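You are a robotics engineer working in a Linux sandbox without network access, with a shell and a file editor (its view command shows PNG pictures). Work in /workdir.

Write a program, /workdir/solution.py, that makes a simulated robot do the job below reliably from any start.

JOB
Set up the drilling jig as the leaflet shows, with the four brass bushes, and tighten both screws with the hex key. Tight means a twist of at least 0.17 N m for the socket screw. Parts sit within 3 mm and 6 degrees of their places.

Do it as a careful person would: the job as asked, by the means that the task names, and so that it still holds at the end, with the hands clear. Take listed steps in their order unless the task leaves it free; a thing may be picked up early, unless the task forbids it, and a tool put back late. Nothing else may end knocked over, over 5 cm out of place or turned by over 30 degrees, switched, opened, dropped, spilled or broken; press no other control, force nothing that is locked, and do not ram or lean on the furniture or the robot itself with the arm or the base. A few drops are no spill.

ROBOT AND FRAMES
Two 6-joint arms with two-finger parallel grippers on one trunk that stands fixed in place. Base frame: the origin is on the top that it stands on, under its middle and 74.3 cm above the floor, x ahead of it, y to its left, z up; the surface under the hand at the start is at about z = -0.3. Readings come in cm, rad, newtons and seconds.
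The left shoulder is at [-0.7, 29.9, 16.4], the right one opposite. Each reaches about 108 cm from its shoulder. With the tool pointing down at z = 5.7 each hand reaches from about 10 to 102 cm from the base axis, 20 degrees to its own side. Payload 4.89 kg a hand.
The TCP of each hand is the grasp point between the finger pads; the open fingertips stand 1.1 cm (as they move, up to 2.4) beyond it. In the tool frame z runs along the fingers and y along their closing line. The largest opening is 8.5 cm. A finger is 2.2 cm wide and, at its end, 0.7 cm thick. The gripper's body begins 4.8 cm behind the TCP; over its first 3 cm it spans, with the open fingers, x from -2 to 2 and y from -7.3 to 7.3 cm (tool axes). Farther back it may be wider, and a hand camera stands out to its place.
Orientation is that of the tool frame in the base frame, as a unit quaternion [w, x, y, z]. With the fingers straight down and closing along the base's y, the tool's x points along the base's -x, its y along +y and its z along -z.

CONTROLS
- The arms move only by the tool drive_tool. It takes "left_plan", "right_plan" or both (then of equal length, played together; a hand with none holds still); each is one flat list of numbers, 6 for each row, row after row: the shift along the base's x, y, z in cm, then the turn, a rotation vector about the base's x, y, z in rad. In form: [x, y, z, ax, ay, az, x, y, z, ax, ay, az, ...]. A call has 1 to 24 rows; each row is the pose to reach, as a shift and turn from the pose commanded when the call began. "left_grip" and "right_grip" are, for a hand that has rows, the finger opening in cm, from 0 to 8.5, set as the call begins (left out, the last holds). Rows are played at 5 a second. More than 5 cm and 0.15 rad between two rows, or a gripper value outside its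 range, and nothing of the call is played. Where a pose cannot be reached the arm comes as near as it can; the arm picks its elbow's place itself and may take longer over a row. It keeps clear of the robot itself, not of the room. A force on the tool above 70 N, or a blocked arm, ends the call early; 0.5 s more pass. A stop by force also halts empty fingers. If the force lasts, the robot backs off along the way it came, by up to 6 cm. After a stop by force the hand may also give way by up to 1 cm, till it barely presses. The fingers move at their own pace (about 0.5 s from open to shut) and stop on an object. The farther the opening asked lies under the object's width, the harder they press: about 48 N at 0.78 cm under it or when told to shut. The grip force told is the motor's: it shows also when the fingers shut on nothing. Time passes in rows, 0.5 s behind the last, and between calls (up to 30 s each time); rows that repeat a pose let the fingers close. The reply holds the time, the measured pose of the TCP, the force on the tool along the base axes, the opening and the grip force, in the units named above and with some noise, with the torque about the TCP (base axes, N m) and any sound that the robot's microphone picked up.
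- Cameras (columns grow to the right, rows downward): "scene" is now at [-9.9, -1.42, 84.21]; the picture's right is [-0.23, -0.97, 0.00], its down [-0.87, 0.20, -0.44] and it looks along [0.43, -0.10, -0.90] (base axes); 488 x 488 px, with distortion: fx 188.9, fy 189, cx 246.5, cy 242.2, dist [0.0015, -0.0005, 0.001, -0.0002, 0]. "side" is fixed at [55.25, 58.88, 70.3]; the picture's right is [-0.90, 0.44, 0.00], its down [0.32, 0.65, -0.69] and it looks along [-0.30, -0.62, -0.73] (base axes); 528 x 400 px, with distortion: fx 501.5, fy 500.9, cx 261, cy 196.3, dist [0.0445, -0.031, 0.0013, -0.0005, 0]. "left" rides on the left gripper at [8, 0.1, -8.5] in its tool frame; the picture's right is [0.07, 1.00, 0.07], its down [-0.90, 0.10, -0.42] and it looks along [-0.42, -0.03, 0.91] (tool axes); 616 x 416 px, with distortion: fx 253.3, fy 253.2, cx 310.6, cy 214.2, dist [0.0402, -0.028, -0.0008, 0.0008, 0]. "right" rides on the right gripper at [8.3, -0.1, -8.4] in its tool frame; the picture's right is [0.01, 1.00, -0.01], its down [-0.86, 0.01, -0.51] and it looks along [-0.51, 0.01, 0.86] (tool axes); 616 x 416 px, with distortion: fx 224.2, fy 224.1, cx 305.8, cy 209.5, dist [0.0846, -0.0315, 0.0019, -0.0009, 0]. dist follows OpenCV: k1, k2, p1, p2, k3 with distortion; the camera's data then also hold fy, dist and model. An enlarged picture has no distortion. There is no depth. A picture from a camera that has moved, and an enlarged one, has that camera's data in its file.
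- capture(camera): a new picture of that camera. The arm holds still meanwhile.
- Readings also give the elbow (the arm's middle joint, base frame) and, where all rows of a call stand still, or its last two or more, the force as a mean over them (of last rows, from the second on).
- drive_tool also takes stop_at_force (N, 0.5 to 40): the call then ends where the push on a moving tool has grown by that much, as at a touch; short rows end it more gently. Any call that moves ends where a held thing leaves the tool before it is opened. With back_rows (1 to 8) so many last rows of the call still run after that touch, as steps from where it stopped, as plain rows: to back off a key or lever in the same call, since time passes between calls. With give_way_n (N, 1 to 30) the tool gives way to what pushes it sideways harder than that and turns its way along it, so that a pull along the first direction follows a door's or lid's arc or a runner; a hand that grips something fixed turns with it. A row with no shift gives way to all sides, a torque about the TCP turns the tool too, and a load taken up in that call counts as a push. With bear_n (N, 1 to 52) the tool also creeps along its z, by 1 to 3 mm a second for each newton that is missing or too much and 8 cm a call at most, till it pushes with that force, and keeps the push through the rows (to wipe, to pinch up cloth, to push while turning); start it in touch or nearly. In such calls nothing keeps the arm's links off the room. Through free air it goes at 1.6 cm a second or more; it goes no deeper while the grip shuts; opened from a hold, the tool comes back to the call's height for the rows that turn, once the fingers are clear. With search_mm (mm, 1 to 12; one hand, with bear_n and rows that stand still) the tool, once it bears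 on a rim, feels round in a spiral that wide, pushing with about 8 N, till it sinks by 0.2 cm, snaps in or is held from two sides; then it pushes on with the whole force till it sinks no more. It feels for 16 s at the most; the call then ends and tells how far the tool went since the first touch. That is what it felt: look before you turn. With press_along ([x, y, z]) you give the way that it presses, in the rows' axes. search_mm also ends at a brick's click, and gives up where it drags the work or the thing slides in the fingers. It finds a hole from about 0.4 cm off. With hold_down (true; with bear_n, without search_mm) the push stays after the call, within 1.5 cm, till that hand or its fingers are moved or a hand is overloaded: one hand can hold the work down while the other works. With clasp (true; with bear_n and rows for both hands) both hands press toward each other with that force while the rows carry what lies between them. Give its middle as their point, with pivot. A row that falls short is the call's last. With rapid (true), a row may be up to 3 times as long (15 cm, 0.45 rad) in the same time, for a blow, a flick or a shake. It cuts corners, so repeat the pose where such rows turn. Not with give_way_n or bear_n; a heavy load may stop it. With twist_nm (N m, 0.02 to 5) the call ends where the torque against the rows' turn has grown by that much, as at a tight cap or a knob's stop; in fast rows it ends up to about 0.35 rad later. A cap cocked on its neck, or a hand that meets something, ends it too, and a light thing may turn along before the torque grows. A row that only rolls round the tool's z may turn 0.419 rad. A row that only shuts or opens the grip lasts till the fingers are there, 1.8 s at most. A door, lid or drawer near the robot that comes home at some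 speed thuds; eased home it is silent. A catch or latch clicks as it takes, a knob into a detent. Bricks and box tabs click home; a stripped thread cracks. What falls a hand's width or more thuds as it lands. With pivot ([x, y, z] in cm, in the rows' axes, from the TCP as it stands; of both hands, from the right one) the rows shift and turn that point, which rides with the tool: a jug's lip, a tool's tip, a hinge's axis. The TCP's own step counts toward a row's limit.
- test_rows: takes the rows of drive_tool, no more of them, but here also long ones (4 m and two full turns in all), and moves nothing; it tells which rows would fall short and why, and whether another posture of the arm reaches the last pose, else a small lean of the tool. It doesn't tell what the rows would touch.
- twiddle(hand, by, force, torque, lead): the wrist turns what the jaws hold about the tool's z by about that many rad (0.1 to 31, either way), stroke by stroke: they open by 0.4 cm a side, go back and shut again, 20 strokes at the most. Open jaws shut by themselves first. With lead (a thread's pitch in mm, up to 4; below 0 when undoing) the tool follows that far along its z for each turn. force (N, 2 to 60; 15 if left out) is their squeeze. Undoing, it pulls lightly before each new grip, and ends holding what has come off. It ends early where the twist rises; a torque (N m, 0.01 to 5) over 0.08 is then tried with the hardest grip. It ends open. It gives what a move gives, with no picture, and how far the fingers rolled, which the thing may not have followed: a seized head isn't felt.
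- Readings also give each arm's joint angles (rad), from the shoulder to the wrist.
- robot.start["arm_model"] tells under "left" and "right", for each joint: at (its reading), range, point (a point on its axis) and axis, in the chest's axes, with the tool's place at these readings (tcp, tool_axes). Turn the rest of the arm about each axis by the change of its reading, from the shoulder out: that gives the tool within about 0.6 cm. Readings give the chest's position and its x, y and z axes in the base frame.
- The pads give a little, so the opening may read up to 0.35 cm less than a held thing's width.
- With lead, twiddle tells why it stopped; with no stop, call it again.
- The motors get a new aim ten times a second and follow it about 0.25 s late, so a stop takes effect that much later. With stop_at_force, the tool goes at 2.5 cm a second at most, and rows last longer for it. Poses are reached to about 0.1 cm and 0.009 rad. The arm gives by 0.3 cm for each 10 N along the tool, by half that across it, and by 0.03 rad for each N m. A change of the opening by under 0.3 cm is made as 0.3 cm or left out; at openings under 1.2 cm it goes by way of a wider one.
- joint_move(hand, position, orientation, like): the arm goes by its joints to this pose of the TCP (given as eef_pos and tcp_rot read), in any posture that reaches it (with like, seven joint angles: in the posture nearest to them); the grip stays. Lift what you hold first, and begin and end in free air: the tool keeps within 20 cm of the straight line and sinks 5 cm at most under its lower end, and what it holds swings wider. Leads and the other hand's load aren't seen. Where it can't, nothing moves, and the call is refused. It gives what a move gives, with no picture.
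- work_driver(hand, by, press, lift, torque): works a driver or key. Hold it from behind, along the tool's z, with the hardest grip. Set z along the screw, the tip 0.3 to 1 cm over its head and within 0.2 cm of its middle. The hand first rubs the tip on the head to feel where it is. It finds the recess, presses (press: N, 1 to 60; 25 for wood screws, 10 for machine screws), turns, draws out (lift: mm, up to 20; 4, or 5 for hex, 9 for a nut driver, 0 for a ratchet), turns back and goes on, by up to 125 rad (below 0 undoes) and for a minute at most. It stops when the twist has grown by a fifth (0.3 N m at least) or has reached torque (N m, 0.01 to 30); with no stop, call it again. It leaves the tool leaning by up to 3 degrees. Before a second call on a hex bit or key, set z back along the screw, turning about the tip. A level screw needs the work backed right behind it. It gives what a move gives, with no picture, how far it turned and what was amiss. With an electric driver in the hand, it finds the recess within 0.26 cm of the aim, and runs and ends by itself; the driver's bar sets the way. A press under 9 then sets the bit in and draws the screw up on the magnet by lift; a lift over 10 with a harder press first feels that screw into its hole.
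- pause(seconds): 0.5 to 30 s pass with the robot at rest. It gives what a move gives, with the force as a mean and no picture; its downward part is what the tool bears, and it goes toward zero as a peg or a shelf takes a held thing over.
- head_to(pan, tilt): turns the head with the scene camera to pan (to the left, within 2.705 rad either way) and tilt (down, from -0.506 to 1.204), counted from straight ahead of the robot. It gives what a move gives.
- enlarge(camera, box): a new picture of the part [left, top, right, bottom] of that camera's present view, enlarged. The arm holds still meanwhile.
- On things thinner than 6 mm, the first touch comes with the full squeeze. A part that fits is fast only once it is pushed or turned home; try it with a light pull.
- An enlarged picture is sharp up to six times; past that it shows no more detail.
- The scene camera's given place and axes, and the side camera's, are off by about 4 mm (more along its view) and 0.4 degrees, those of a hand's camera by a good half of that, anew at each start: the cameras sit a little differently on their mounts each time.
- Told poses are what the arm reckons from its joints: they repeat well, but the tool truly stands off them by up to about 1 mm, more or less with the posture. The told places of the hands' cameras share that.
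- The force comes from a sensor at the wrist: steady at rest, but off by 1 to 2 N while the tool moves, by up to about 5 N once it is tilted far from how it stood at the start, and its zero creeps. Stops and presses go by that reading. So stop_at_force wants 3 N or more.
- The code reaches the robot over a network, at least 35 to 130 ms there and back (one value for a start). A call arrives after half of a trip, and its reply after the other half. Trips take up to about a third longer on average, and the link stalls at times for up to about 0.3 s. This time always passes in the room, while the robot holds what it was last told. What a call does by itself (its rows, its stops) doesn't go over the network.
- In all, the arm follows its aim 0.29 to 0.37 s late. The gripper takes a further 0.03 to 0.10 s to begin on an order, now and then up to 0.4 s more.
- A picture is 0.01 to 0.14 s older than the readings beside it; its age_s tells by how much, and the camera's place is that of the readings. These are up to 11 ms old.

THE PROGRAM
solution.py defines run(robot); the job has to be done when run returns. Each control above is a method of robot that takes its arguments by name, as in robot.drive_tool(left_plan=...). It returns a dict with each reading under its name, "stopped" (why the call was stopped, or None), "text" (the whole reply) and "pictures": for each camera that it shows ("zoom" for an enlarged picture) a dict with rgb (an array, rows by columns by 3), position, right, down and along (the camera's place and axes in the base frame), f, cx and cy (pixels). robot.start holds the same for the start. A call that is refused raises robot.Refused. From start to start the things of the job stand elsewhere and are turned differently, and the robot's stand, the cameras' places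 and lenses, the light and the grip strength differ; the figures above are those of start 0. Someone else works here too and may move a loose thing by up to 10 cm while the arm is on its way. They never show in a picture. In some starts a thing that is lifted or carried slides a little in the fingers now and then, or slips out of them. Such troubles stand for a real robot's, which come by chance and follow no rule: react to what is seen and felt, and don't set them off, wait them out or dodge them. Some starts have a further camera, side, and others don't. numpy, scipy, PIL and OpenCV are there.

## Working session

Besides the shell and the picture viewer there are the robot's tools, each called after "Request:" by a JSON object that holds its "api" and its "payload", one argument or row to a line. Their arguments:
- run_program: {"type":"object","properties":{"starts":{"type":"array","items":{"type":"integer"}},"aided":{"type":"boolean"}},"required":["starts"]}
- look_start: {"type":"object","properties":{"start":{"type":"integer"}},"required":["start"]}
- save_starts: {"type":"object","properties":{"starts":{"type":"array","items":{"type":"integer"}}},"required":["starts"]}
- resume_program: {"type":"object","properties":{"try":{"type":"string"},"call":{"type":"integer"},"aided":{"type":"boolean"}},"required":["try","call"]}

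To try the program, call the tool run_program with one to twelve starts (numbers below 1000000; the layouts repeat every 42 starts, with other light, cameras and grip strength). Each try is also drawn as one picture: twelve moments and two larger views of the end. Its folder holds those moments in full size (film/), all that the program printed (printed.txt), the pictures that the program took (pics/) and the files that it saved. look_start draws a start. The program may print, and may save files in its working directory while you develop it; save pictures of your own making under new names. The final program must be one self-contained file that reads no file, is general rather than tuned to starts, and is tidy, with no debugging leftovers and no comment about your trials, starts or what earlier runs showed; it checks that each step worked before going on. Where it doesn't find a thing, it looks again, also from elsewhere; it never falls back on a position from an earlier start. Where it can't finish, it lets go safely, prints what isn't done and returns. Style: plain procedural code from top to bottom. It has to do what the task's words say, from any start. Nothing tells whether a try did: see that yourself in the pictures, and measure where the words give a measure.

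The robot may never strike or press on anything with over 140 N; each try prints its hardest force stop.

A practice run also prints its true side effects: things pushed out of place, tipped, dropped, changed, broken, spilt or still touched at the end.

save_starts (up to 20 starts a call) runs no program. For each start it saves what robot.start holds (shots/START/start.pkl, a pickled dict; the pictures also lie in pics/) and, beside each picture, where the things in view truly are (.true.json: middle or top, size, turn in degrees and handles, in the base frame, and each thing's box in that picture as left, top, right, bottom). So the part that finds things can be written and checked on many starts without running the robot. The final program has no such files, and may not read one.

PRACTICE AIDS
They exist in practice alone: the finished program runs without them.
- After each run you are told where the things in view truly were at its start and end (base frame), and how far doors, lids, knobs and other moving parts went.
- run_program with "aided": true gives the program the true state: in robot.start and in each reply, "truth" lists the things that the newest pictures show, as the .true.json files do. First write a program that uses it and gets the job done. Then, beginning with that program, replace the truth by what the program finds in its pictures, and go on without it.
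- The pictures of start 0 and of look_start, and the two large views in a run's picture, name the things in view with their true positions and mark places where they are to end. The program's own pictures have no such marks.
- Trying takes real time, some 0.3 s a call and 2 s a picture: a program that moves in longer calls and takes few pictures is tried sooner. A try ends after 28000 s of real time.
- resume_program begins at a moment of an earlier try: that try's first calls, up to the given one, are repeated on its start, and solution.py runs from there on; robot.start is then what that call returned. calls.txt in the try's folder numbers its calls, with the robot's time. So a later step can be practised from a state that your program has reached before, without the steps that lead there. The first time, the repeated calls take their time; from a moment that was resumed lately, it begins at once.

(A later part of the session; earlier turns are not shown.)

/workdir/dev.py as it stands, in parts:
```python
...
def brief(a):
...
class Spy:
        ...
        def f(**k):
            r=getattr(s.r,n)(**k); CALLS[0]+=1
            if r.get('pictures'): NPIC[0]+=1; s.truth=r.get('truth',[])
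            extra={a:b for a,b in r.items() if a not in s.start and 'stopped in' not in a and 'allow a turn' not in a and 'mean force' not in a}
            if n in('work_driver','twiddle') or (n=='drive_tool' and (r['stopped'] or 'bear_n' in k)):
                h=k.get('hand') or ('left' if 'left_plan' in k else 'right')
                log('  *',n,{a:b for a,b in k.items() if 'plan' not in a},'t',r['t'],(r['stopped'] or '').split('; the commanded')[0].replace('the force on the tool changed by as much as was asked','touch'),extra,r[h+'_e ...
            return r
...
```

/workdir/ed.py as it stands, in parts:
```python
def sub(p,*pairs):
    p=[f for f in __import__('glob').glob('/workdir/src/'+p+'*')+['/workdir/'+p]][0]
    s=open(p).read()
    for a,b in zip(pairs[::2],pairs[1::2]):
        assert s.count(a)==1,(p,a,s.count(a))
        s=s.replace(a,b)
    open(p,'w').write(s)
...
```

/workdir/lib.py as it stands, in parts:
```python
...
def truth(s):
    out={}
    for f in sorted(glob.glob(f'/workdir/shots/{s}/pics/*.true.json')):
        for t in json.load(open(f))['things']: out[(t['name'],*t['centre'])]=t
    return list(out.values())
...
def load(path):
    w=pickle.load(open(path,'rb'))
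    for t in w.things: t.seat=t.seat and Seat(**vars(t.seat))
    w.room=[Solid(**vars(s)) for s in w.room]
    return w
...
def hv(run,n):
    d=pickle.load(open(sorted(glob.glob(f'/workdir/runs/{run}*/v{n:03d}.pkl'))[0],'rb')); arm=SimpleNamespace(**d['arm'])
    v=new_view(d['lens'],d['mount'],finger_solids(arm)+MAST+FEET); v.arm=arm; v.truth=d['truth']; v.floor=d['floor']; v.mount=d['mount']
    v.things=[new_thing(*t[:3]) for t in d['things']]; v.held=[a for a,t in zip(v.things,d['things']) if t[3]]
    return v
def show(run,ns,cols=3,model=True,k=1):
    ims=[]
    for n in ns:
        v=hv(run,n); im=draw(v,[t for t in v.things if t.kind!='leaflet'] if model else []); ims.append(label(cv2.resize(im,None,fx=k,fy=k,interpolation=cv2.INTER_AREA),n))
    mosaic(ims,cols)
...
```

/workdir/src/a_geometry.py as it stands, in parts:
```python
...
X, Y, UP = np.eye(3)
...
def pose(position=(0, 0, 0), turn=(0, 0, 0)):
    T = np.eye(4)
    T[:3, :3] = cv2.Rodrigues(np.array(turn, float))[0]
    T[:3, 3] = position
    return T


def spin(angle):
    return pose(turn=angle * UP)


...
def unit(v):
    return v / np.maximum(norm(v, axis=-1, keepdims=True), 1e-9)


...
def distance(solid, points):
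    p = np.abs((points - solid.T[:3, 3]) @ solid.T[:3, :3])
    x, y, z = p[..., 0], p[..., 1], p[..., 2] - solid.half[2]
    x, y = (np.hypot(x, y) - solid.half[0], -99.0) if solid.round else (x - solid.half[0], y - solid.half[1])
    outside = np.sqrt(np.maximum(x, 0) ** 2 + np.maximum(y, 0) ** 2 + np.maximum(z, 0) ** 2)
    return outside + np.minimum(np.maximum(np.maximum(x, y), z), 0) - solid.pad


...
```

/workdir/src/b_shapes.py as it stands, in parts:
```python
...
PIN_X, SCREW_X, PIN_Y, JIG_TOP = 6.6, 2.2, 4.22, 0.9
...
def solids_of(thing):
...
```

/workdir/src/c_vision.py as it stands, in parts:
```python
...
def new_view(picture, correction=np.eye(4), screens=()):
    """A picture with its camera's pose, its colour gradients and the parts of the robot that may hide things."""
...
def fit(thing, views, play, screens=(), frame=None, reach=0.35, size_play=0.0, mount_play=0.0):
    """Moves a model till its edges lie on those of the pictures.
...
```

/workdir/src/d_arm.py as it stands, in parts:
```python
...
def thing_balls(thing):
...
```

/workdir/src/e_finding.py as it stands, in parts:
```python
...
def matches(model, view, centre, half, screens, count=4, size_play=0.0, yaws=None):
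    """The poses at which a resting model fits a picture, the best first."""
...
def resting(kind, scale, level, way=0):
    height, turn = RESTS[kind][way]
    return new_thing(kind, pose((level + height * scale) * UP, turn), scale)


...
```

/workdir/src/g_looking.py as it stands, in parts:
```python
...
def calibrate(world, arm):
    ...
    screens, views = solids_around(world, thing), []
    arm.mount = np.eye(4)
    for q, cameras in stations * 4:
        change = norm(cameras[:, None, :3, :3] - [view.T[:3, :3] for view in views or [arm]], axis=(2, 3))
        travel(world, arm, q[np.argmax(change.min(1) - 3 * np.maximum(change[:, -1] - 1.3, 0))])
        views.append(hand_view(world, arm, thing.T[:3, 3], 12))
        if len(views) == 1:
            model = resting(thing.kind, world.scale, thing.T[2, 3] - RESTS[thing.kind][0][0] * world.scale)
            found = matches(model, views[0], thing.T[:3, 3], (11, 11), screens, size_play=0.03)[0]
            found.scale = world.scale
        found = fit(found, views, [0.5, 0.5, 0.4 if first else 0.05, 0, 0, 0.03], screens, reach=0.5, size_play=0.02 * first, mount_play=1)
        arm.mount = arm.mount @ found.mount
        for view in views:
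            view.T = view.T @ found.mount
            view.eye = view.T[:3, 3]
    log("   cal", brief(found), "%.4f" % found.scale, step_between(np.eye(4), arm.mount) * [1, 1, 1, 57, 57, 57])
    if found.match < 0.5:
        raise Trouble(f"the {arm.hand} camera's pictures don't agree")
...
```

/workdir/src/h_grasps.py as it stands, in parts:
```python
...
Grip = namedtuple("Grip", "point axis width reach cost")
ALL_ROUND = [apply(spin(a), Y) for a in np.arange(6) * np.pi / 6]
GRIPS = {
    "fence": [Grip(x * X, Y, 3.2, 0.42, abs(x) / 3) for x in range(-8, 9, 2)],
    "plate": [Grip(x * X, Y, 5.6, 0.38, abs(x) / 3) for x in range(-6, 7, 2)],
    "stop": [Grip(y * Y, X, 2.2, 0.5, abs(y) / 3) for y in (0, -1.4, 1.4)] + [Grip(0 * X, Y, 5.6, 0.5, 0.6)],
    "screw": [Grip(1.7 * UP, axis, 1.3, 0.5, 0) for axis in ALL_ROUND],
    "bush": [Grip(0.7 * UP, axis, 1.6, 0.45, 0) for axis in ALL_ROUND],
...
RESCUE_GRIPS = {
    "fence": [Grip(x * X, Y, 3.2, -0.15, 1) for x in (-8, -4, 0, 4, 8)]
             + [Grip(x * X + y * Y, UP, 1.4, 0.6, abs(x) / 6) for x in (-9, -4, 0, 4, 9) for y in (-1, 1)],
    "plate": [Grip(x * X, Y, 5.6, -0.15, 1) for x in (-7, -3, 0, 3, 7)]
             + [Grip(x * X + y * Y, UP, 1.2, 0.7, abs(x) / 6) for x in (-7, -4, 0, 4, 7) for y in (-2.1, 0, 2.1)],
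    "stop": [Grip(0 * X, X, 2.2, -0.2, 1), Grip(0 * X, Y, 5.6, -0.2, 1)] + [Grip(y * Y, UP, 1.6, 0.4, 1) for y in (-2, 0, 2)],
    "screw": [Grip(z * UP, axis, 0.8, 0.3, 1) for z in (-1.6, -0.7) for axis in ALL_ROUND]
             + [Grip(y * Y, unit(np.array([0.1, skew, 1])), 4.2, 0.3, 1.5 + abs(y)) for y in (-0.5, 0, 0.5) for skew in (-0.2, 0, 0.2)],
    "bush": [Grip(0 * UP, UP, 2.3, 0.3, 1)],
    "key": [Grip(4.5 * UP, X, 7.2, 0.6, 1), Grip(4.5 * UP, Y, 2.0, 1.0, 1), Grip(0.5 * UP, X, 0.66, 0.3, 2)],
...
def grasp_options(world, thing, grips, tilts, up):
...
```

```bash
cd /workdir && cat dev.py; cat exp/e23.py; cat lib.py; cat ed.py; cat sm.sh lg.sh kt.py; ls; ls runs 2>/dev/null | tail -5
```

```text
# ======== development wrapper (not part of the final program)
import pickle, time, traceback
np.set_printoptions(suppress=True,precision=2,linewidth=220)
G=globals(); NPIC=[0]; CALLS=[0]; W=[None]
def brief(a):
    if isinstance(a,SimpleNamespace):
        if hasattr(a,'kind'): return f"<{a.kind} {a.T[:3,3]} yaw {np.degrees(np.arctan2(a.T[1,0],a.T[0,0])):.1f} tilt {np.degrees(np.arccos(np.clip(a.T[2,2],-1,1))):.1f}"+(f" m{a.match:.2f} s{a.seen:.2f}" if hasattr(a,'match') else '')+">"
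        return f'plan({a.arm.hand} {a.cost:.2f} {a.total:.2f} zin{a.held[2,:3]})' if hasattr(a,'total') else getattr(a,'hand','')
    if isinstance(a,Seat): return f"seat({a.support.kind},{seat_pose(a)[:3,3]})"
    if isinstance(a,(list,tuple)): return '['+' '.join(brief(x) for x in a[:4])+']'
    if isinstance(a,np.ndarray): return f"{a[:3,3]}z{a[:3,2]}" if a.shape==(4,4) else str(a) if a.size<8 else 'arr'
    if isinstance(a,float): return f'{a:.2f}'
    return '' if isinstance(a,dict) else str(a)[:40]
def log(*a): print(f'[{CALLS[0]}]',*a,file=open('log.txt','a'))
def traced(name):
    if name not in G: return
    f=G[name]
    def g(*a,**k):
        try: r=f(*a,**k)
        except Trouble as e: log(name,*[brief(x) for x in a],'TROUBLE',str(e)[:200]); raise
        log(name,*[brief(x) for x in a],'->',brief(r)); return r
    g.__name__=name; G[name]=g
class Spy:
    def __init__(s,r): s.r=r; s.start=r.start; s.Refused=r.Refused; s.truth=[]
    def __getattr__(s,n):
        def f(**k):
            r=getattr(s.r,n)(**k); CALLS[0]+=1
            if r.get('pictures'): NPIC[0]+=1; s.truth=r.get('truth',[])
            extra={a:b for a,b in r.items() if a not in s.start and 'stopped in' not in a and 'allow a turn' not in a and 'mean force' not in a}
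            if n in('work_driver','twiddle') or (n=='drive_tool' and (r['stopped'] or 'bear_n' in k)):
                h=k.get('hand') or ('left' if 'left_plan' in k else 'right')
                log('  *',n,{a:b for a,b in k.items() if 'plan' not in a},'t',r['t'],(r['stopped'] or '').split('; the commanded')[0].replace('the force on the tool changed by as much as was asked','touch'),extra,r[h+'_eef_pos'],'F',r[h+'_contact_force'],'M',r[h+'_torque'],r[h+'_opening'])
            return r
        return f
def overlay(view,things,name):
    im=view.rgb.copy()
    for t in things:
        p,_=outline(t,view.eye,.1)
        for u in project(view.lens,view.T,apply(t.T,p*t.scale)): cv2.circle(im,(int(round(u[0])),int(round(u[1]))),0,(0,255,0),-1)
    cv2.imwrite(f'v{CALLS[0]:03d}_{name}.png',im[...,::-1])
def save_world(world,name):
    d=dict(vars(world)); d['robot']=None; o=d.get('overview')
    if o: d['overview']=SimpleNamespace(**{k:v for k,v in vars(o).items() if k not in('tone','slopes')})
    P=pickle.Pickler(open(name+'.pkl','wb')); P.dispatch_table={Solid:lambda s:(SimpleNamespace,(),s._asdict()),Seat:lambda s:(SimpleNamespace,(),s._asdict())}; P.dump(SimpleNamespace(**d))
def load_world(robot,path):
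    w=pickle.load(open(path,'rb')); w.robot=robot; read(w,robot.start)
    for t in w.things: t.seat=t.seat and Seat(**vars(t.seat))
    w.room=[Solid(**vars(s)) for s in w.room]
    for a in w.arms: a.aim=a.T; a.trail=getattr(a,'trail',[])
    return w
_hv=hand_view
def hand_view(world,arm,*a,**k):
    v=_hv(world,arm,*a,**k)
    pickle.dump(dict(lens=v.lens,mount=arm.mount,arm={k:getattr(arm,k) for k in('hand','T','opening')},things=[(t.kind,t.T,t.scale,t is arm.held) for t in world.things],floor=world.floor,truth=world.robot.truth),open(f'v{CALLS[0]:03d}.pkl','wb'))
    return v
_cg=choose_grasp
def choose_grasp(*a):
    r=_cg(*a)
    if traceback.extract_stack()[-2].name=='pick': log('  grasp',brief(a[1]),brief(r))
    return r
for n in 'find examine search_by_hand forget pick measure_grip put tighten install halfway_seat free_hand'.split(): traced(n)
_run=run; _persist=persist
def persist(world,step,*a):
    save_world(world,f'w{CALLS[0]}'); log('==',step.__name__,*[x for x in a if isinstance(x,str)]); return _persist(world,step,*a)
def run2(robot): _run(Spy(robot))
def run(robot):
    try: run2(robot)
    except Exception: log(traceback.format_exc()); print("CRASH")
def resume(robot):
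    best=None
    import glob
    for p in glob.glob('/workdir/runs/*/w*.pkl'):
        if p.split('/')[-2][:3] not in RUNS: continue
        w=pickle.load(open(p,'rb'))
        d=sum(norm(a.T[:3,3]-robot.start[a.hand+'_eef_pos']) for a in w.arms)
        if not best or d<best[0]: best=d,p
    CALLS[0]=int(best[1].split('/w')[-1][:-4]); log('resume',best)
    return load_world(robot,best[1])
RUNS=['040']
def run2(robot):
    robot=Spy(robot); world=resume(robot)
    plate=[t for t in world.things if t.kind=='plate'][0]
    for seat in seats_on(plate, "key"):
        tighten(world, seat)
    persist(world, put_key_back)
import glob,pickle,time,json,sys,os
for _f in sorted(glob.glob('/workdir/src/*.py')): exec(compile(open(_f).read(),_f,'exec'))
np.set_printoptions(suppress=True,precision=2,linewidth=200)
def truth(s):
    out={}
    for f in sorted(glob.glob(f'/workdir/shots/{s}/pics/*.true.json')):
        for t in json.load(open(f))['things']: out[(t['name'],*t['centre'])]=t
    return list(out.values())
def mosaic(ims,n,path='/workdir/pics/a.png'):
    h=max(i.shape[0] for i in ims); w=max(i.shape[1] for i in ims)
    M=np.zeros((h*((len(ims)+n-1)//n),w*n,3),'u1')
    for k,i in enumerate(ims): M[k//n*h:k//n*h+i.shape[0],k%n*w:k%n*w+i.shape[1]]=i
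    cv2.imwrite(path,M[...,::-1])
def label(im,s):
    im=np.ascontiguousarray(im); cv2.putText(im,str(s),(3,14),0,.5,(255,255,0),1); return im
def draw(view,things,im=None,col=(0,255,0),k=1):
    im=cv2.resize(view.rgb,None,fx=k,fy=k,interpolation=cv2.INTER_CUBIC) if im is None else im
    for t in things:
        p,_=outline(t,view.eye,.08)
        for u in project(view.lens,view.T,apply(t.T,p*t.scale)): cv2.circle(im,tuple(int(round((a+.5)*k-.5)) for a in u),0,col,-1)
    return im
def stitched(d,f=1000):
    p=d['wide'][0]; T=camera_pose(p); yc=(p['position']-p['along']*p['position'][2]/p['along'][2])[1]
    L=dict(position=p['position'],right=p['right'],down=p['down'],along=p['along'],f=f,cx=0,cy=0)
    uv=project(L,T,[[x,yc+y,0] for x in (-6,60) for y in (-62,62)]); lo,hi=np.maximum(uv.min(0),-1100),np.minimum(uv.max(0),1100); L['cx'],L['cy']=-lo; W,H=(hi-lo).astype(int)
    u,v=np.meshgrid(np.arange(W),np.arange(H)); P=apply(T,np.dstack([(u-L['cx'])/f,(v-L['cy'])/f,1+0*u]))
    im=sample(p['rgb'],project(p,T,P))
    for t in d['tiles']:
        px=project(t,camera_pose(t),P); m=in_frame(t,px); im[m]=sample(t['rgb'],px)[m]
    L['rgb']=im; return L,np.array([28,yc,0])
NAMES={'jig fence':'fence','side stop':'stop','bush plate':'plate','socket screw':'screw','bush holder':'holder','leaflet':'leaflet','hex key':'key','brass bush':'bush'}
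def load(path):
    w=pickle.load(open(path,'rb'))
    for t in w.things: t.seat=t.seat and Seat(**vars(t.seat))
    w.room=[Solid(**vars(s)) for s in w.room]
    return w
def log(*a): print(*a)
exec(open('/workdir/dev.py').read().split('def brief')[1].split('def log')[0].join(['def brief','']))
def hv(run,n):
    d=pickle.load(open(sorted(glob.glob(f'/workdir/runs/{run}*/v{n:03d}.pkl'))[0],'rb')); arm=SimpleNamespace(**d['arm'])
    v=new_view(d['lens'],d['mount'],finger_solids(arm)+MAST+FEET); v.arm=arm; v.truth=d['truth']; v.floor=d['floor']; v.mount=d['mount']
    v.things=[new_thing(*t[:3]) for t in d['things']]; v.held=[a for a,t in zip(v.things,d['things']) if t[3]]
    return v
def show(run,ns,cols=3,model=True,k=1):
    ims=[]
    for n in ns:
        v=hv(run,n); im=draw(v,[t for t in v.things if t.kind!='leaflet'] if model else []); ims.append(label(cv2.resize(im,None,fx=k,fy=k,interpolation=cv2.INTER_AREA),n))
    mosaic(ims,cols)
def why(world,arm,T,balls,spare=()):
    q=joints_for(arm.hand,T)
    if np.isnan(q).any(): return 'ik'
    T,ends=arm_links(arm.hand,q)
    links=np.concatenate([np.linspace(ends[:,k,0],ends[:,k,1],n,axis=1) for k,n in enumerate(LINK_BALLS)],1)
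    c=np.concatenate([links,balls[:,:3]@T[:,:3,:3].transpose(0,2,1)+T[:,None,:3,3]],1)
    r=np.r_[np.repeat(LINK_RADII,LINK_BALLS),balls[:,3]]; link=np.repeat(np.arange(9),[*LINK_BALLS,len(balls)])
    G={t.kind:gaps_to(solids_of(t),c,r) for t in world.things if t not in spare}
    G.update(room=gaps_to(world.room,c,r),floor=c[...,2]-r-world.floor,feet=np.where(link>=3,gaps_to(FEET,c,r)-BODY_GAP,9),mast=gaps_to(MAST+[HEAD],c,r)-BODY_GAP,parked=gaps_to(arm_solids(HANDS[arm.hand=='left'],PARKED),c,r)-BODY_GAP)
    return ' '.join(f'{k}:{g.min():.2f}(L{link[g.argmin()]} r{r[g.argmin()]})' for k,g in G.items() if g.min()<.05) or 'ok %.2f'%clearance(world,arm,q,balls,spare,True)[0]
def sub(p,*pairs):
    p=[f for f in __import__('glob').glob('/workdir/src/'+p+'*')+['/workdir/'+p]][0]
    s=open(p).read()
    for a,b in zip(pairs[::2],pairs[1::2]):
        assert s.count(a)==1,(p,a,s.count(a))
        s=s.replace(a,b)
    open(p,'w').write(s)
def redef(name,new):
    import glob,re
    for p in glob.glob('/workdir/src/*.py'):
        s=open(p).read(); m=re.search(r'^def '+name+r'\(.*?(\n\n\n|\Z)',s,re.S|re.M)
        if m: open(p,'w').write(s[:m.start()]+(new.strip('\n')+('\n\n\n' if m.group(1) else '\n') if new else '')+s[m.end():]); return
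    raise KeyError(name)
#!/bin/bash
for d in /workdir/runs/$1*; do echo "# $(basename $d)"; grep -a "^\[[0-9]*\] \(TROUBLE\|==\|Traceback\)\|work_driver\|left the tool.*F \[" $d/log.txt | sed "s/ *\* work_driver.*} t [0-9.]*/ WD/; s/{'turned': \([-0-9.]*\).*/\1/; s/the twist has grown/TIGHT/; s/the bit has found no recess/NOREC/; s/ *\* drive_tool.*left the tool.*/ SLIP/; s/stopped in row.*hand)://; s/== //; s/install //; s/TROUBLE/!/" | cut -c1-60 | tr -d '[' | tr ']\n' ':;' | sed 's/  */ /g' | sed "s#[0-9]*: \(bush\|stop\|free_hand\|park\|get_bearings\);##g" | cut -c1-1100; echo; done
#!/bin/bash
# lg.sh run from to [pattern-to-drop]
awk -F'[][]' -v a=$2 -v b=$3 '/^\[/{k=($2>=a&&$2<=b)} k' /workdir/runs/$1/log.txt | grep -v "colour\|stock" | grep -v "${4:-@@@}" | sed "s/{'hand.*0.3}//; s/stopped in row//; s/drive_tool//; s/'stop_at_force': //; s/  */ /g" | cut -c1-${W:-170}
from lib import *
run,kind,a,b=sys.argv[1:5]
for f in sorted(glob.glob(f'runs/{run}/v*.pkl')):
    n=int(f.split('/v')[-1][:-4])
    if int(a)<=n<=int(b):
        d=pickle.load(open(f,'rb')); A=d['arm']['T']
        c=[t for t in d['truth'] if NAMES.get(t['name'])==kind]
        if c: t=min(c,key=lambda t:norm(t['centre']-A[:3,3])); print(n,t['centre'],t['yaw'],t['tilt'],'in tool',apply(inv(A),t['centre']),'tool tilt %.1f'%np.degrees(np.arccos(-A[2,2])),d['arm']['opening'])
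build.sh
dev.py
ds.py
ed.py
exp
floor.py
held.py
kt.py
lg.sh
lib.py
mos.py
pics
probe2.pkl
runs
shots
sm.sh
solution.py
src
start0
survey.py
survey2.py
t.py
t2.py
t3.py
t4.py
topmaps.py
wd.py
040_start2
040_start5
040_start7
040_start8
041_start12
```

```bash
cd /workdir; ls runs | tr '\n' ' '; ls shots | tr '\n' ' '; df -h . | tail -1; nproc
```

```text
002_start1 005_start6 006_start6 007_start2 008_start2 009_start0 009_start1 009_start2 009_start22 009_start27 009_start28 009_start3 009_start33 009_start35 009_start37 009_start4 009_start5 010_start0 011_start0 012_start2 013_start2 014_start0 014_start22 015_start0 016_start0 017_start0 018_start0 019_start0 020_start0 021_start0 021_start1 021_start22 021_start3 022_start0 023_start0 023_start1 023_start3 024_start0 024_start1 024_start3 025_start1 026_start1 027_start1 028_start1 029_start1 030_start1 030_start2 030_start3 030_start4 031_start1 031_start2 031_start3 031_start4 032_start1 033_start3 034_start4 035_start4 036_start10 036_start11 036_start12 036_start13 036_start2 036_start5 036_start6 036_start7 036_start8 036_start9 037_start11 038_start2 039_start2 040_start10 040_start12 040_start14 040_start15 040_start16 040_start17 040_start2 040_start5 040_start7 040_start8 041_start12 0 1 10 11 12 13 14 15 16 17 18 19 2 20 21 22 23 24 25 26 27 28 29 3 30 31 32 33 34 35 36 37 38 39 4 40 41 42 43 44 5 6 7 8 84 85 9 /dev/vda        252G  9.6G   72G  12% /
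2
```

```bash
cd /workdir && ./sm.sh 040; ./lg.sh 040_start15 100 175 | tail -30
```

```text
# 040_start10
47: fence;107: plate;136: screw;232: screw;265: tighten;297: WD 12.409;326: WD TIGHT 5.725;335: tighten;358: WD 8.57;387: WD TIGHT 4.922;396: put_key_back;541: check_over;

# 040_start12
45: fence;108: plate;119: ! the plate lies badly in the fingers;160: screw;202: SLIP;202: ! the held thing left the tool; the commanded pose is;240: screw;305: tighten;339: WD NOREC 0.0;366: WD NOREC 0.0;393: WD NOREC 0.0;420: WD NOREC 0.0;445: WD NOREC 0.0;472: WD NOREC 0.0;499: WD NOREC 0.0;526: WD NOREC 0.0;528: ! the screw does not come tight;591: WD 7.173;612: WD TIGHT 7.191;620: tighten;641: WD 12.113;662: WD 1.937;683: WD TIGHT 0.052;692: put_key_back;842: check_over;

# 040_start14
45: fence;107: plate;168: screw;209: screw;271: tighten;303: WD NOREC 1.414;326: WD 9.983;351: WD TIGHT 4.067;360: tighten;381: WD 10.018;406: WD TIGHT 5.498;415: put_key_back;553: check_over;

# 040_start15
45: fence;112: plate;144: ! the right camera's pictures don't agree;202: screw;241: ! the screw is not seen in its place;305: screw;361: tighten;395: WD 10.385;416: WD NOREC 6.301;437: WD TIGHT 0.035;445: tighten;470: WD 10.873;491: WD 3.159;512: WD TIGHT 0.297;520: put_key_back;656: check_over;

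# 040_start16
51: fence;111: plate;121: ! the fingers missed the plate;162: ! the left camera's pictures don't agree;220: screw;253: screw;317: ! no screw is to be seen;395: ! no screw is to be seen;423: ! there is no way to grasp the screw;430: ! there is no way to grasp the screw;437: ! there is no way to grasp the screw;444: ! there is no way to grasp the screw;451: ! the screw is not where it was seen;463: ! there is no way to grasp the screw;470: ! there is no way to grasp the screw;477: ! there is no way to grasp the screw;484: ! there is no way to grasp the screw;491: ! there is no way to grasp the screw;

# 040_start17
52: fence;110: plate;141: screw;174: screw;180: ! the screw is not where it was seen;310: tighten;310: ! no clear way for the arm;349: WD 7.819;374: WD TIGHT 5.358;384: tighten;405: WD 8.378;430: WD TIGHT 3.456;440: put_key_back;590: check_over;

# 040_start2
56: fence;148: plate;179: screw;237: screw;301: tighten;333: WD 11.24;354: WD TIGHT 4.904;364: tighten;387: WD 11.397;408: WD TIGHT 7.697;417: put_key_back;555: check_over;

# 040_start5
45: fence;85: ! the fingers met something beside the fence;164: plate;195: screw;228: screw;287: tighten;325: WD 8.762;350: WD TIGHT 4.677;359: tighten;382: WD 9.634;407: WD TIGHT 6.912;417: put_key_back;561: check_over;

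# 040_start7
45: fence;87: ! the fingers missed the fence;122: SLIP;131: ! the fence is not in the fingers;169: plate;196: screw;229: screw;283: tighten;315: WD 8.046;340: WD TIGHT 8.709;350: tighten;371: WD 4.363;396: WD 4.363;421: WD TIGHT 0.035;428: put_key_back;572: check_over;

# 040_start8
49: fence;109: plate;136: screw;152: ! the fingers met something beside the screw;210: screw;245: tighten;279: WD 4.887;304: WD 11.729;329: WD TIGHT 0.035;338: tighten;361: WD 11.205;386: WD TIGHT 8.901;396: put_key_back;541: check_over;

[100] measure_grip left -> <stop [26.16 8.58 5.24] yaw 91.9 tilt 0.2 m0.83 s0.83>
[100] off [ 0.02 0.05 -2.85 -0.17 0.13 0.13] <jig [29.81 0.59 0.66] yaw -87.9 tilt 0.0 m0.79 s0.32>
[103] measure_grip left -> <stop [26.14 8.71 4.19] yaw 92.4 tilt 0.2 m0.87 s0.67>
[103] off [-0.01 -0.04 -1.81 0.16 0.07 -0.43] <jig [29.75 0.62 0.64] yaw -88.1 tilt 0.0 m0.81 s0.22>
[106] * {6} t 152.2 6 (left hand): touch {} [26.12, 8.81, 5.05] F [0.0, -0.1, 0.6] M [0.02, -0.04, 0.04] 5.72
[106] gap 1.0832007277410614
[107] * {'bear_n': 12, 'search_mm': 3, 'press_along': [0, 0, -1]} t 155.8 5 (left hand): it sank and bears again, or is held from two sides {'the left tool went since the
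[108] gap -0.21737365363631378
[108] gap end -0.21737365363631378
[112] confirm <stop [26.22 8.62 2.27] yaw -87.6 tilt 0.0 m0.96 s0.84> [ 0.09 -0.05 -0.11 0. 0. 0.01]
[112] put left seat(jig,[26.14 8.67 2.38]) -> None
[112] install stop seat(jig,[26.14 8.67 2.38]) -> <stop [26.22 8.62 2.27] yaw -87.6 tilt 0.0 m0.83 s1.00>
[112] == install plate
[112] grasp <plate [ 7.26 23.37 0.28] yaw 91.6 tilt 0.0 m0.91 s1.00> plan(right 1.06 1.14 zin[ 0. 0. -1.])
[144] cal <jig [29.76 -0.01 0.61] yaw -88.1 tilt 0.0 m0.39 s0.51> 1.0208 [-0.47 0.26 -0.71 0.62 0.38 -0.08]
[144] pick <plate [ 7.26 23.37 0.28] yaw 91.6 tilt 0.0 m0.91 s1.00> [seat(jig,[32.83 0.73 3.6 ])] TROUBLE the right camera's pictures don't agree
[144] install plate seat(jig,[32.83 0.73 3.6 ]) TROUBLE the right camera's pictures don't agree
[144] TROUBLE the right camera's pictures don't agree
[145] free_hand -> None
[145] grasp <plate [ 7.26 23.37 0.28] yaw 91.6 tilt 0.0 m0.91 s1.00> plan(right 0.27 0.34 zin[ 0. 0. -1.])
[173] cal <jig [29.82 0.56 0.63] yaw -88.2 tilt 0.0 m0.85 s0.55> 1.0208 [-0.15 -0.03 -0.24 0.12 -0.05 0.07]
```

```bash
cd /workdir && ls runs/040_start15/v*.pkl | sed 's/.*v//; s/.pkl//' | awk '$1>110&&$1<175' | tr '\n' ' '; echo; ls runs/040_start16/v*.pkl | sed 's/.*v//; s/.pkl//' | awk '$1>120&&$1<200' | tr '\n' ' '; cat > t.py <<'E'
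from lib import *
def nums(run,a,b): return [n for n in sorted(int(f.split('/v')[-1][:-4]) for f in glob.glob(f'runs/{run}/v*.pkl')) if a<=n<=b]
for run,a,b in (('040_start15',113,144),('040_start16',135,162)):
    ns=nums(run,a,b); print(run,ns)
    v=hv(run,ns[0]); v=new_view(v.lens,np.eye(4),v.screens); things=hv(run,ns[0]).things
    jig=[t for t in things if t.kind=='jig'][0]
    screens=[s for t in things if t is not jig for s in solids_of(t)]
    model=resting('jig',jig.scale,jig.T[2,3]-JIG_TOP*jig.scale)
    print(brief(jig))
    for m in matches(model,v,jig.T[:3,3],(11,11),screens,size_play=.03): print(brief(m),m.scale)
    for r in (.3,.6): print('known',brief(fit(jig,[v],[.5,.5,.05,0,0,.03],screens,reach=r)))
show('040_start15',nums('040_start15',113,144)[:6],3,True,.8)
E
python3 t.py
```

```text
112 121 124 127 130 133 136 139 144 150 155 158 161 164 167 170 173 
126 127 130 139 142 145 150 153 156 159 162 166 171 174 177 180 183 186 189 193 194 040_start15 [121, 124, 127, 130, 133, 136, 139, 144]
<jig [29.75  0.62  0.64] yaw -88.1 tilt 0.0>
<jig [29.47 -0.14  0.64] yaw -88.3 tilt 0.0 m0.54 s0.46> 0.997056310495307
<jig [25.7   0.36  0.64] yaw -88.0 tilt 0.0 m0.26 s0.78> 1.0107156029039779
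<jig [38.35  0.62  0.65] yaw 92.9 tilt 0.0 m0.27 s0.46> 1.0333001518593097
<jig [29.65  0.4   0.64] yaw 95.2 tilt 0.0 m0.21 s0.77> 1.0167480890234315
known <jig [29.6   0.61  0.59] yaw -88.1 tilt 0.0 m0.76 s0.57>
known <jig [29.6   0.61  0.59] yaw -88.1 tilt 0.0 m0.76 s0.57>
040_start16 [139, 142, 145, 150, 153, 156, 159, 162]
<jig [33.76 -8.82  0.57] yaw -83.8 tilt 0.0>
<jig [32.59 -8.84  0.57] yaw -83.9 tilt 0.0 m0.55 s0.54> 0.933687097120696
<jig [41.41 -7.86  0.56] yaw 96.7 tilt 0.0 m0.34 s0.74> 0.9348536989925504
<jig [ 43.71 -20.06   0.57] yaw 99.0 tilt 0.0 m0.26 s0.65> 0.9141292507470797
<jig [ 42.7  -12.2    0.57] yaw -86.6 tilt 0.0 m0.22 s0.85> 0.9350371341833424
known <jig [33.57 -8.73  0.59] yaw -83.8 tilt 0.0 m0.94 s0.51>
known <jig [33.57 -8.73  0.59] yaw -83.8 tilt 0.0 m0.94 s0.51>
```

View /workdir/pics/a.png

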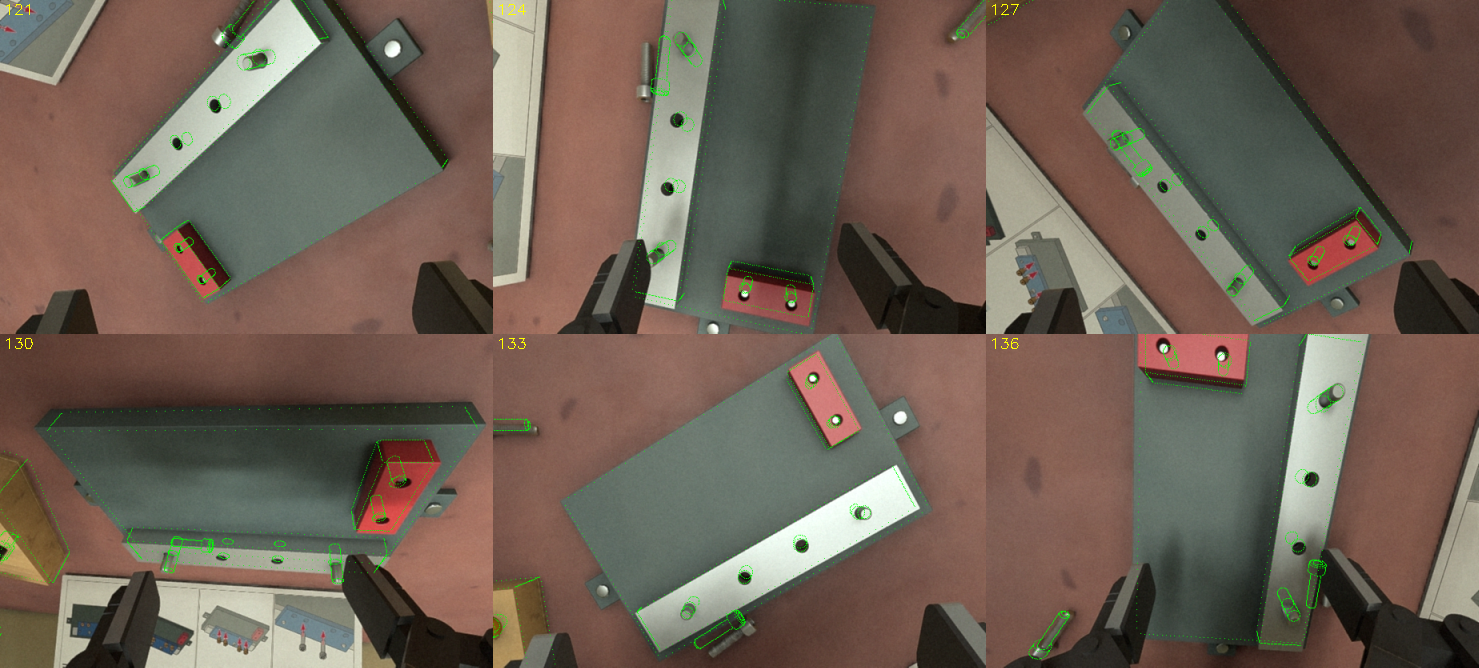

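```bash
cd /workdir && python3 - <<'E'
from ed import *
sub('g_','''            found = matches(model, views[0], thing.T[:3, 3], (11, 11), screens, size_play=0.03)[0]
''','''            found = max(fit(thing, views, [0.5, 0.5, 0.05, 0, 0, 0.03], screens, reach=0.5),
                        *matches(model, views[0], thing.T[:3, 3], (11, 11), screens, size_play=0.03), key=merit)
''')
E
./lg.sh 040_start16 250 500 | grep -v "find " | head -40; python3 kt.py 040_start16 screw 0 60 | head -5;  python3 kt.py 040_start16 screw 410 430; python3 - <<'E'
from lib import *
for s in range(42):
    t=truth(s); print(s,[(np.round(x['centre'][:2],1).tolist(),round(x['yaw'])) for x in t if 'screw' in x['name']],end=' | ')
E
```

```text
[253] confirm <screw [37.59 -6.4 3.07] yaw -83.7 tilt 0.0 m0.67 s0.64> [ 0.03 -0.04 0.01 0. 0. 0. ]
[253] put left seat(plate,[37.56 -6.35 3.07]) -> None
[253] install screw seat(plate,[37.56 -6.35 3.07]) -> <screw [37.59 -6.4 3.07] yaw -83.7 tilt 0.0 m0.47 s1.00>
[253] == install screw
[317] forget <screw [5.53 0.9 0.23] yaw -86.2 tilt 84.2 m0.39 s1.00> -> None
[317] examine <screw [5.53 0.9 0.23] yaw -86.2 tilt 84.2 m0.39 s1.00> TROUBLE the screw is not where it was seen
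[317] search_by_hand screw 14 TROUBLE no screw is to be seen
[317] install screw seat(plate,[ 38.02 -10.43 3.07]) TROUBLE no screw is to be seen
[317] TROUBLE no screw is to be seen
[318] free_hand -> None
[395] search_by_hand screw 14 TROUBLE no screw is to be seen
[395] install screw seat(plate,[ 38.02 -10.43 3.07]) TROUBLE no screw is to be seen
[395] TROUBLE no screw is to be seen
[396] free_hand -> None
[411] forget <screw [ -0.05 -53.42 0.23] yaw 93.6 tilt 84.2 m0.41 s1.00> -> None
[411] examine <screw [ -0.05 -53.42 0.23] yaw 93.6 tilt 84.2 m0.41 s1.00> TROUBLE the screw is not where it was seen
[420] examine <screw [40.98 -5.76 0.23] yaw 73.9 tilt 84.2 m0.61 s0.98> -> <screw [40.98 -5.76 0.23] yaw 73.9 tilt 84.2 m0.61 s0.98>
[420] search_by_hand screw 14 -> <screw [40.98 -5.76 0.23] yaw 73.9 tilt 84.2 m0.61 s0.98>
[423] examine <screw [40.9 -5.72 0.23] yaw 70.1 tilt 84.2 m0.61 s0.98> -> <screw [40.9 -5.72 0.23] yaw 70.1 tilt 84.2 m0.61 s0.98>
[423] halfway_seat <screw [40.9 -5.72 0.23] yaw 70.1 tilt 84.2 m0.61 s0.98> [seat(plate,[ 38.02 -10.43 4.28])] inf -> None
[423] grasp <screw [40.9 -5.72 0.23] yaw 70.1 tilt 84.2 m0.61 s0.98> None
[423] pick <screw [40.9 -5.72 0.23] yaw 70.1 tilt 84.2 m0.61 s0.98> [seat(plate,[ 38.02 -10.43 4.28])] TROUBLE there is no way to grasp the screw
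[423] install screw seat(plate,[ 38.02 -10.43 3.07]) TROUBLE there is no way to grasp the screw
[423] TROUBLE there is no way to grasp the screw
[424] free_hand -> None
[427] examine <screw [40.86 -5.72 0.23] yaw 70.0 tilt 84.2 m0.61 s0.98> -> <screw [40.86 -5.72 0.23] yaw 70.0 tilt 84.2 m0.61 s0.98>
[430] examine <screw [40.91 -5.78 0.23] yaw 71.6 tilt 84.2 m0.61 s0.98> -> <screw [40.91 -5.78 0.23] yaw 71.6 tilt 84.2 m0.61 s0.98>
[430] halfway_seat <screw [40.91 -5.78 0.23] yaw 71.6 tilt 84.2 m0.61 s0.98> [seat(plate,[ 38.02 -10.43 4.28])] inf -> None
[430] grasp <screw [40.91 -5.78 0.23] yaw 71.6 tilt 84.2 m0.61 s0.98> None
[430] pick <screw [40.91 -5.78 0.23] yaw 71.6 tilt 84.2 m0.61 s0.98> [seat(plate,[ 38.02 -10.43 4.28])] TROUBLE there is no way to grasp the screw
[430] install screw seat(plate,[ 38.02 -10.43 3.07]) TROUBLE there is no way to grasp the screw
[430] TROUBLE there is no way to grasp the screw
[431] free_hand -> None
[434] examine <screw [40.91 -5.79 0.23] yaw 71.4 tilt 84.2 m0.61 s0.98> -> <screw [40.91 -5.79 0.23] yaw 71.4 tilt 84.2 m0.61 s0.98>
[437] examine <screw [40.89 -5.72 0.22] yaw 69.7 tilt 84.2 m0.61 s0.98> -> <screw [40.89 -5.72 0.22] yaw 69.7 tilt 84.2 m0.61 s0.98>
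[437] halfway_seat <screw [40.89 -5.72 0.22] yaw 69.7 tilt 84.2 m0.61 s0.98> [seat(plate,[ 38.02 -10.43 4.28])] inf -> None
[437] grasp <screw [40.89 -5.72 0.22] yaw 69.7 tilt 84.2 m0.61 s0.98> None
[437] pick <screw [40.89 -5.72 0.22] yaw 69.7 tilt 84.2 m0.61 s0.98> [seat(plate,[ 38.02 -10.43 4.28])] TROUBLE there is no way to grasp the screw
[437] install screw seat(plate,[ 38.02 -10.43 3.07]) TROUBLE there is no way to grasp the screw
[437] TROUBLE there is no way to grasp the screw
20 [22.8, -25.7, 0.2] 154.0 84 in tool [ 6.56 17.95 24.38] tool tilt 25.9 8.5
23 [40.9, -5.7, 0.2] 180.0 84 in tool [ 4.29 -6.32  8.24] tool tilt 32.5 8.5
26 [40.9, -5.7, 0.2] 180.0 84 in tool [ 1.81 -2.73 33.5 ] tool tilt 30.0 8.5
31 [40.9, -5.7, 0.2] 180.0 84 in tool [ 9.5   2.47 12.46] tool tilt 24.8 8.5
36 [40.9, -5.7, 0.2] 180.0 84 in tool [ 2.66 -2.63 27.97] tool tilt 29.0 8.5
411 [37.4, -6.4, 2.9] -33.0 0 in tool [41.7  40.2  32.83] tool tilt 23.7 6.6
416 [37.4, -6.4, 2.9] -33.0 0 in tool [-8.76  1.85 18.65] tool tilt 18.3 6.6
417 [37.4, -6.4, 2.9] -33.0 0 in tool [-8.76  1.85 18.65] tool tilt 18.3 6.6
420 [37.4, -6.4, 2.9] -33.0 0 in tool [-0.53 -0.91  7.6 ] tool tilt 14.9 6.6
423 [37.4, -6.4, 2.9] -33.0 0 in tool [-0.99 -1.06  8.73] tool tilt 10.2 6.6
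427 [37.4, -6.4, 2.9] -33.0 0 in tool [-0.94 -1.06  8.37] tool tilt 9.1 6.6
430 [37.4, -6.4, 2.9] -33.0 0 in tool [-0.1  -2.05  8.55] tool tilt 15.6 6.6
0 [([24.4, -51.4], -113), ([10.4, -21.5], -173)] | 1 [([22.7, 12.0], 26), ([20.9, -36.0], -108)] | 2 [([21.7, -40.0], -147), ([44.8, -56.8], 109)] | 3 [([47.0, 4.2], -152), ([16.4, -17.7], -28)] | 4 [([12.5, -20.0], -179), ([28.7, -14.8], -67)] | 5 [([9.3, 1.0], 146), ([29.0, -9.3], 155)] | 6 [([12.1, -27.3], 11), ([22.1, -44.0], 163)] | 7 [([23.0, -12.7], -96), ([10.6, -28.8], 172)] | 8 [([39.7, -1.6], 89), ([5.8, -20.9], -52)] | 9 [([13.0, -10.9], 115), ([25.3, -32.6], 166)] | 10 [([24.6, -37.1], 42), ([2.9, -15.5], -139)] | 11 [([16.4, -15.2], 112), ([40.2, -4.9], -146)] | 12 [([20.4, -10.4], 124), ([39.1, -14.5], 105)] | 13 [([34.9, -8.6], 78), ([38.5, -16.4], -168)] | 14 [([46.6, -17.0], -114), ([43.6, -8.3], -9)] | 15 [([16.7, -12.0], 131), ([38.2, -5.1], -79)] | 16 [([40.9, -5.7], 180), ([22.8, -25.7], 154)] | 17 [([25.3, -33.3], -170), ([21.9, -43.1], -122)] | 18 [([21.8, -16.5], 173), ([17.9, -31.7], 177)] | 19 [([16.6, 5.4], 92), ([41.3, -16.8], -44)] | 20 [([40.8, -40.5], 47), ([7.7, -22.1], 81)] | 21 [([41.0, -61.6], 44), ([20.8, -45.8], 110)] | 22 [([7.7, -98.5], -163), ([0.7, -80.6], -175)] | 23 [([24.0, -42.4], -57), ([39.1, -18.3], -110)] | 24 [([14.5, -15.1], -81), ([6.8, -9.0], 153)] | 25 [([22.2, -45.9], -136), ([22.5, -10.8], -172)] | 26 [([6.9, -19.0], 117), ([17.3, -32.5], -107)] | 27 [([15.4, -55.3], -94), ([22.4, -24.7], 166)] | 28 [([41.9, -7.2], -15), ([30.7, -19.9], 78)] | 29 [([15.6, -34.3], -111), ([36.2, -20.1], -58)] | 30 [([8.6, -10.8], -180), ([27.3, -7.3], -30)] | 31 [([25.5, -28.5], -159), ([24.7, -34.5], -110)] | 32 [([22.4, -49.9], 135), ([23.1, -65.8], 118)] | 33 [([23.1, 0.0], 41)]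 | 34 [([15.8, -16.3], 125), ([18.9, -37.7], 120)] | 35 [([28.0, -9.8], -137), ([38.4, -7.4], 60)] | 36 [([25.1, -44.2], -57), ([18.1, -16.3], 5)] | 37 [([0.7, -61.7], -136), ([27.9, -75.8], -32)] | 38 [([23.7, -42.3], 154), ([39.1, -5.6], 85)] | 39 [([17.3, -34.9], -102), ([21.6, -42.6], -166)] | 40 [([37.9, -20.5], -21)] | 41 [([16.3, -18.4], 70), ([38.9, -40.4], 69)] | 
```

```bash
cd /workdir && python3 - <<'E'
from lib import *
show('040_start16',[23,26,31,36,416,423],3,False,.8)
E
```

```text
(no output)
```

View /workdir/pics/a.png

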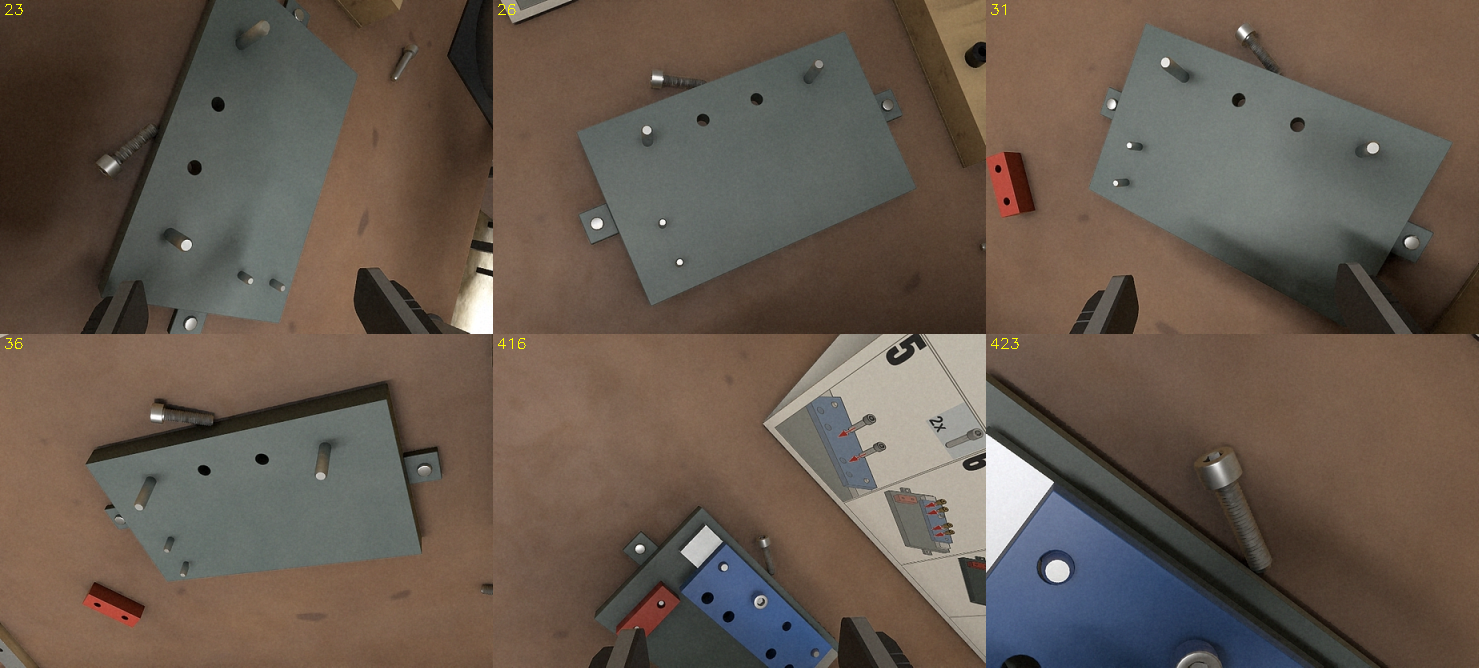

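```bash
cd /workdir && cat > t.py <<'E'
from lib import *
w=load('runs/040_start16/w253.pkl')
holder=[t for t in w.things if t.kind=='holder'][0]
def cases(sup,side,alongs,gap=0.05):
    for a in alongs:
        row=[]
        for th in np.radians(np.arange(0,360,12)):
            t=resting('screw',w.scale,w.floor)
            F=sup.T@spin(side); F[2,3]=0
            T0=t.T.copy()
            for d in np.arange(6,16,.05):
                t.T=F@pose((a,d,0),th*UP)@T0
                b=thing_balls(t)
                if min((distance(s,b[:,:3])-b[:,3]).min() for s in solids_of(sup))>gap: break
            t.T=t.T@spin(np.arctan2(-t.T[2,1],1e-6-t.T[2,0]))
            o=grasp_options(w,t,GRIPS['screw']+RESCUE_GRIPS['screw'],np.arange(-8,9)*.15,UP)
            row.append('-' if not o else '%d'%min(o[0].cost,9))
        print(sup.kind,side,a,''.join(row))
t0=time.time()
cases(w.jig,0,[-3,4]); cases(w.jig,np.pi,[0]); cases(holder,np.pi,[0]); print(time.time()-t0)
E
python3 t.py
```

```text
jig 0 -3 -5--10000001--5-3-3211111123-3
jig 0 4 -5--10000001--5-3-3211111123-3
jig 3.141592653589793 0 33--00000000--3323211111111232
holder 3.141592653589793 0 55--21000012--553-4221111234-3
80.34357738494873
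```

```bash
cd /workdir && python3 - <<'E'
from ed import *
sub('h_','''    "screw": [Grip(z * UP, axis, 0.8, 0.3, 1) for z in (-1.6, -0.7) for axis in ALL_ROUND]
             + [Grip(y * Y, unit(np.array([0.1, skew, 1])), 4.2, 0.3, 1.5 + abs(y)) for y in (-0.5, 0, 0.5) for skew in (-0.2, 0, 0.2)],
''','''    "screw": [Grip(z * UP, Y, width, 0.35, 1) for z, width in ((-2.4, 0.8), (-1.6, 0.8), (-0.7, 0.8), (2.6, 1.3))]
             + [Grip(-1.6 * UP, axis, 0.8, 0.3, 1) for axis in ALL_ROUND[1:]]
             + [Grip(y * Y, unit(np.array([0.1, skew, 1])), 4.2, 0.3, 1.5 + abs(y) + abs(skew))
                for skew, aside in ((0, 0.95), (0.2, 0.8), (-0.2, 0.8), (0.4, 0.5), (-0.4, 0.5), (0.6, 0.25), (-0.6, 0.25))
                for y in np.linspace(-aside, aside, 5)],
''')
E
python3 t.py
```

```text
jig 0 -3 334210000001243333322111122333
jig 0 4 334210000001243333322111122333
jig 3.141592653589793 0 233100000000133222211111111222
holder 3.141592653589793 0 344321000012344333322111123333
162.3629846572876
```

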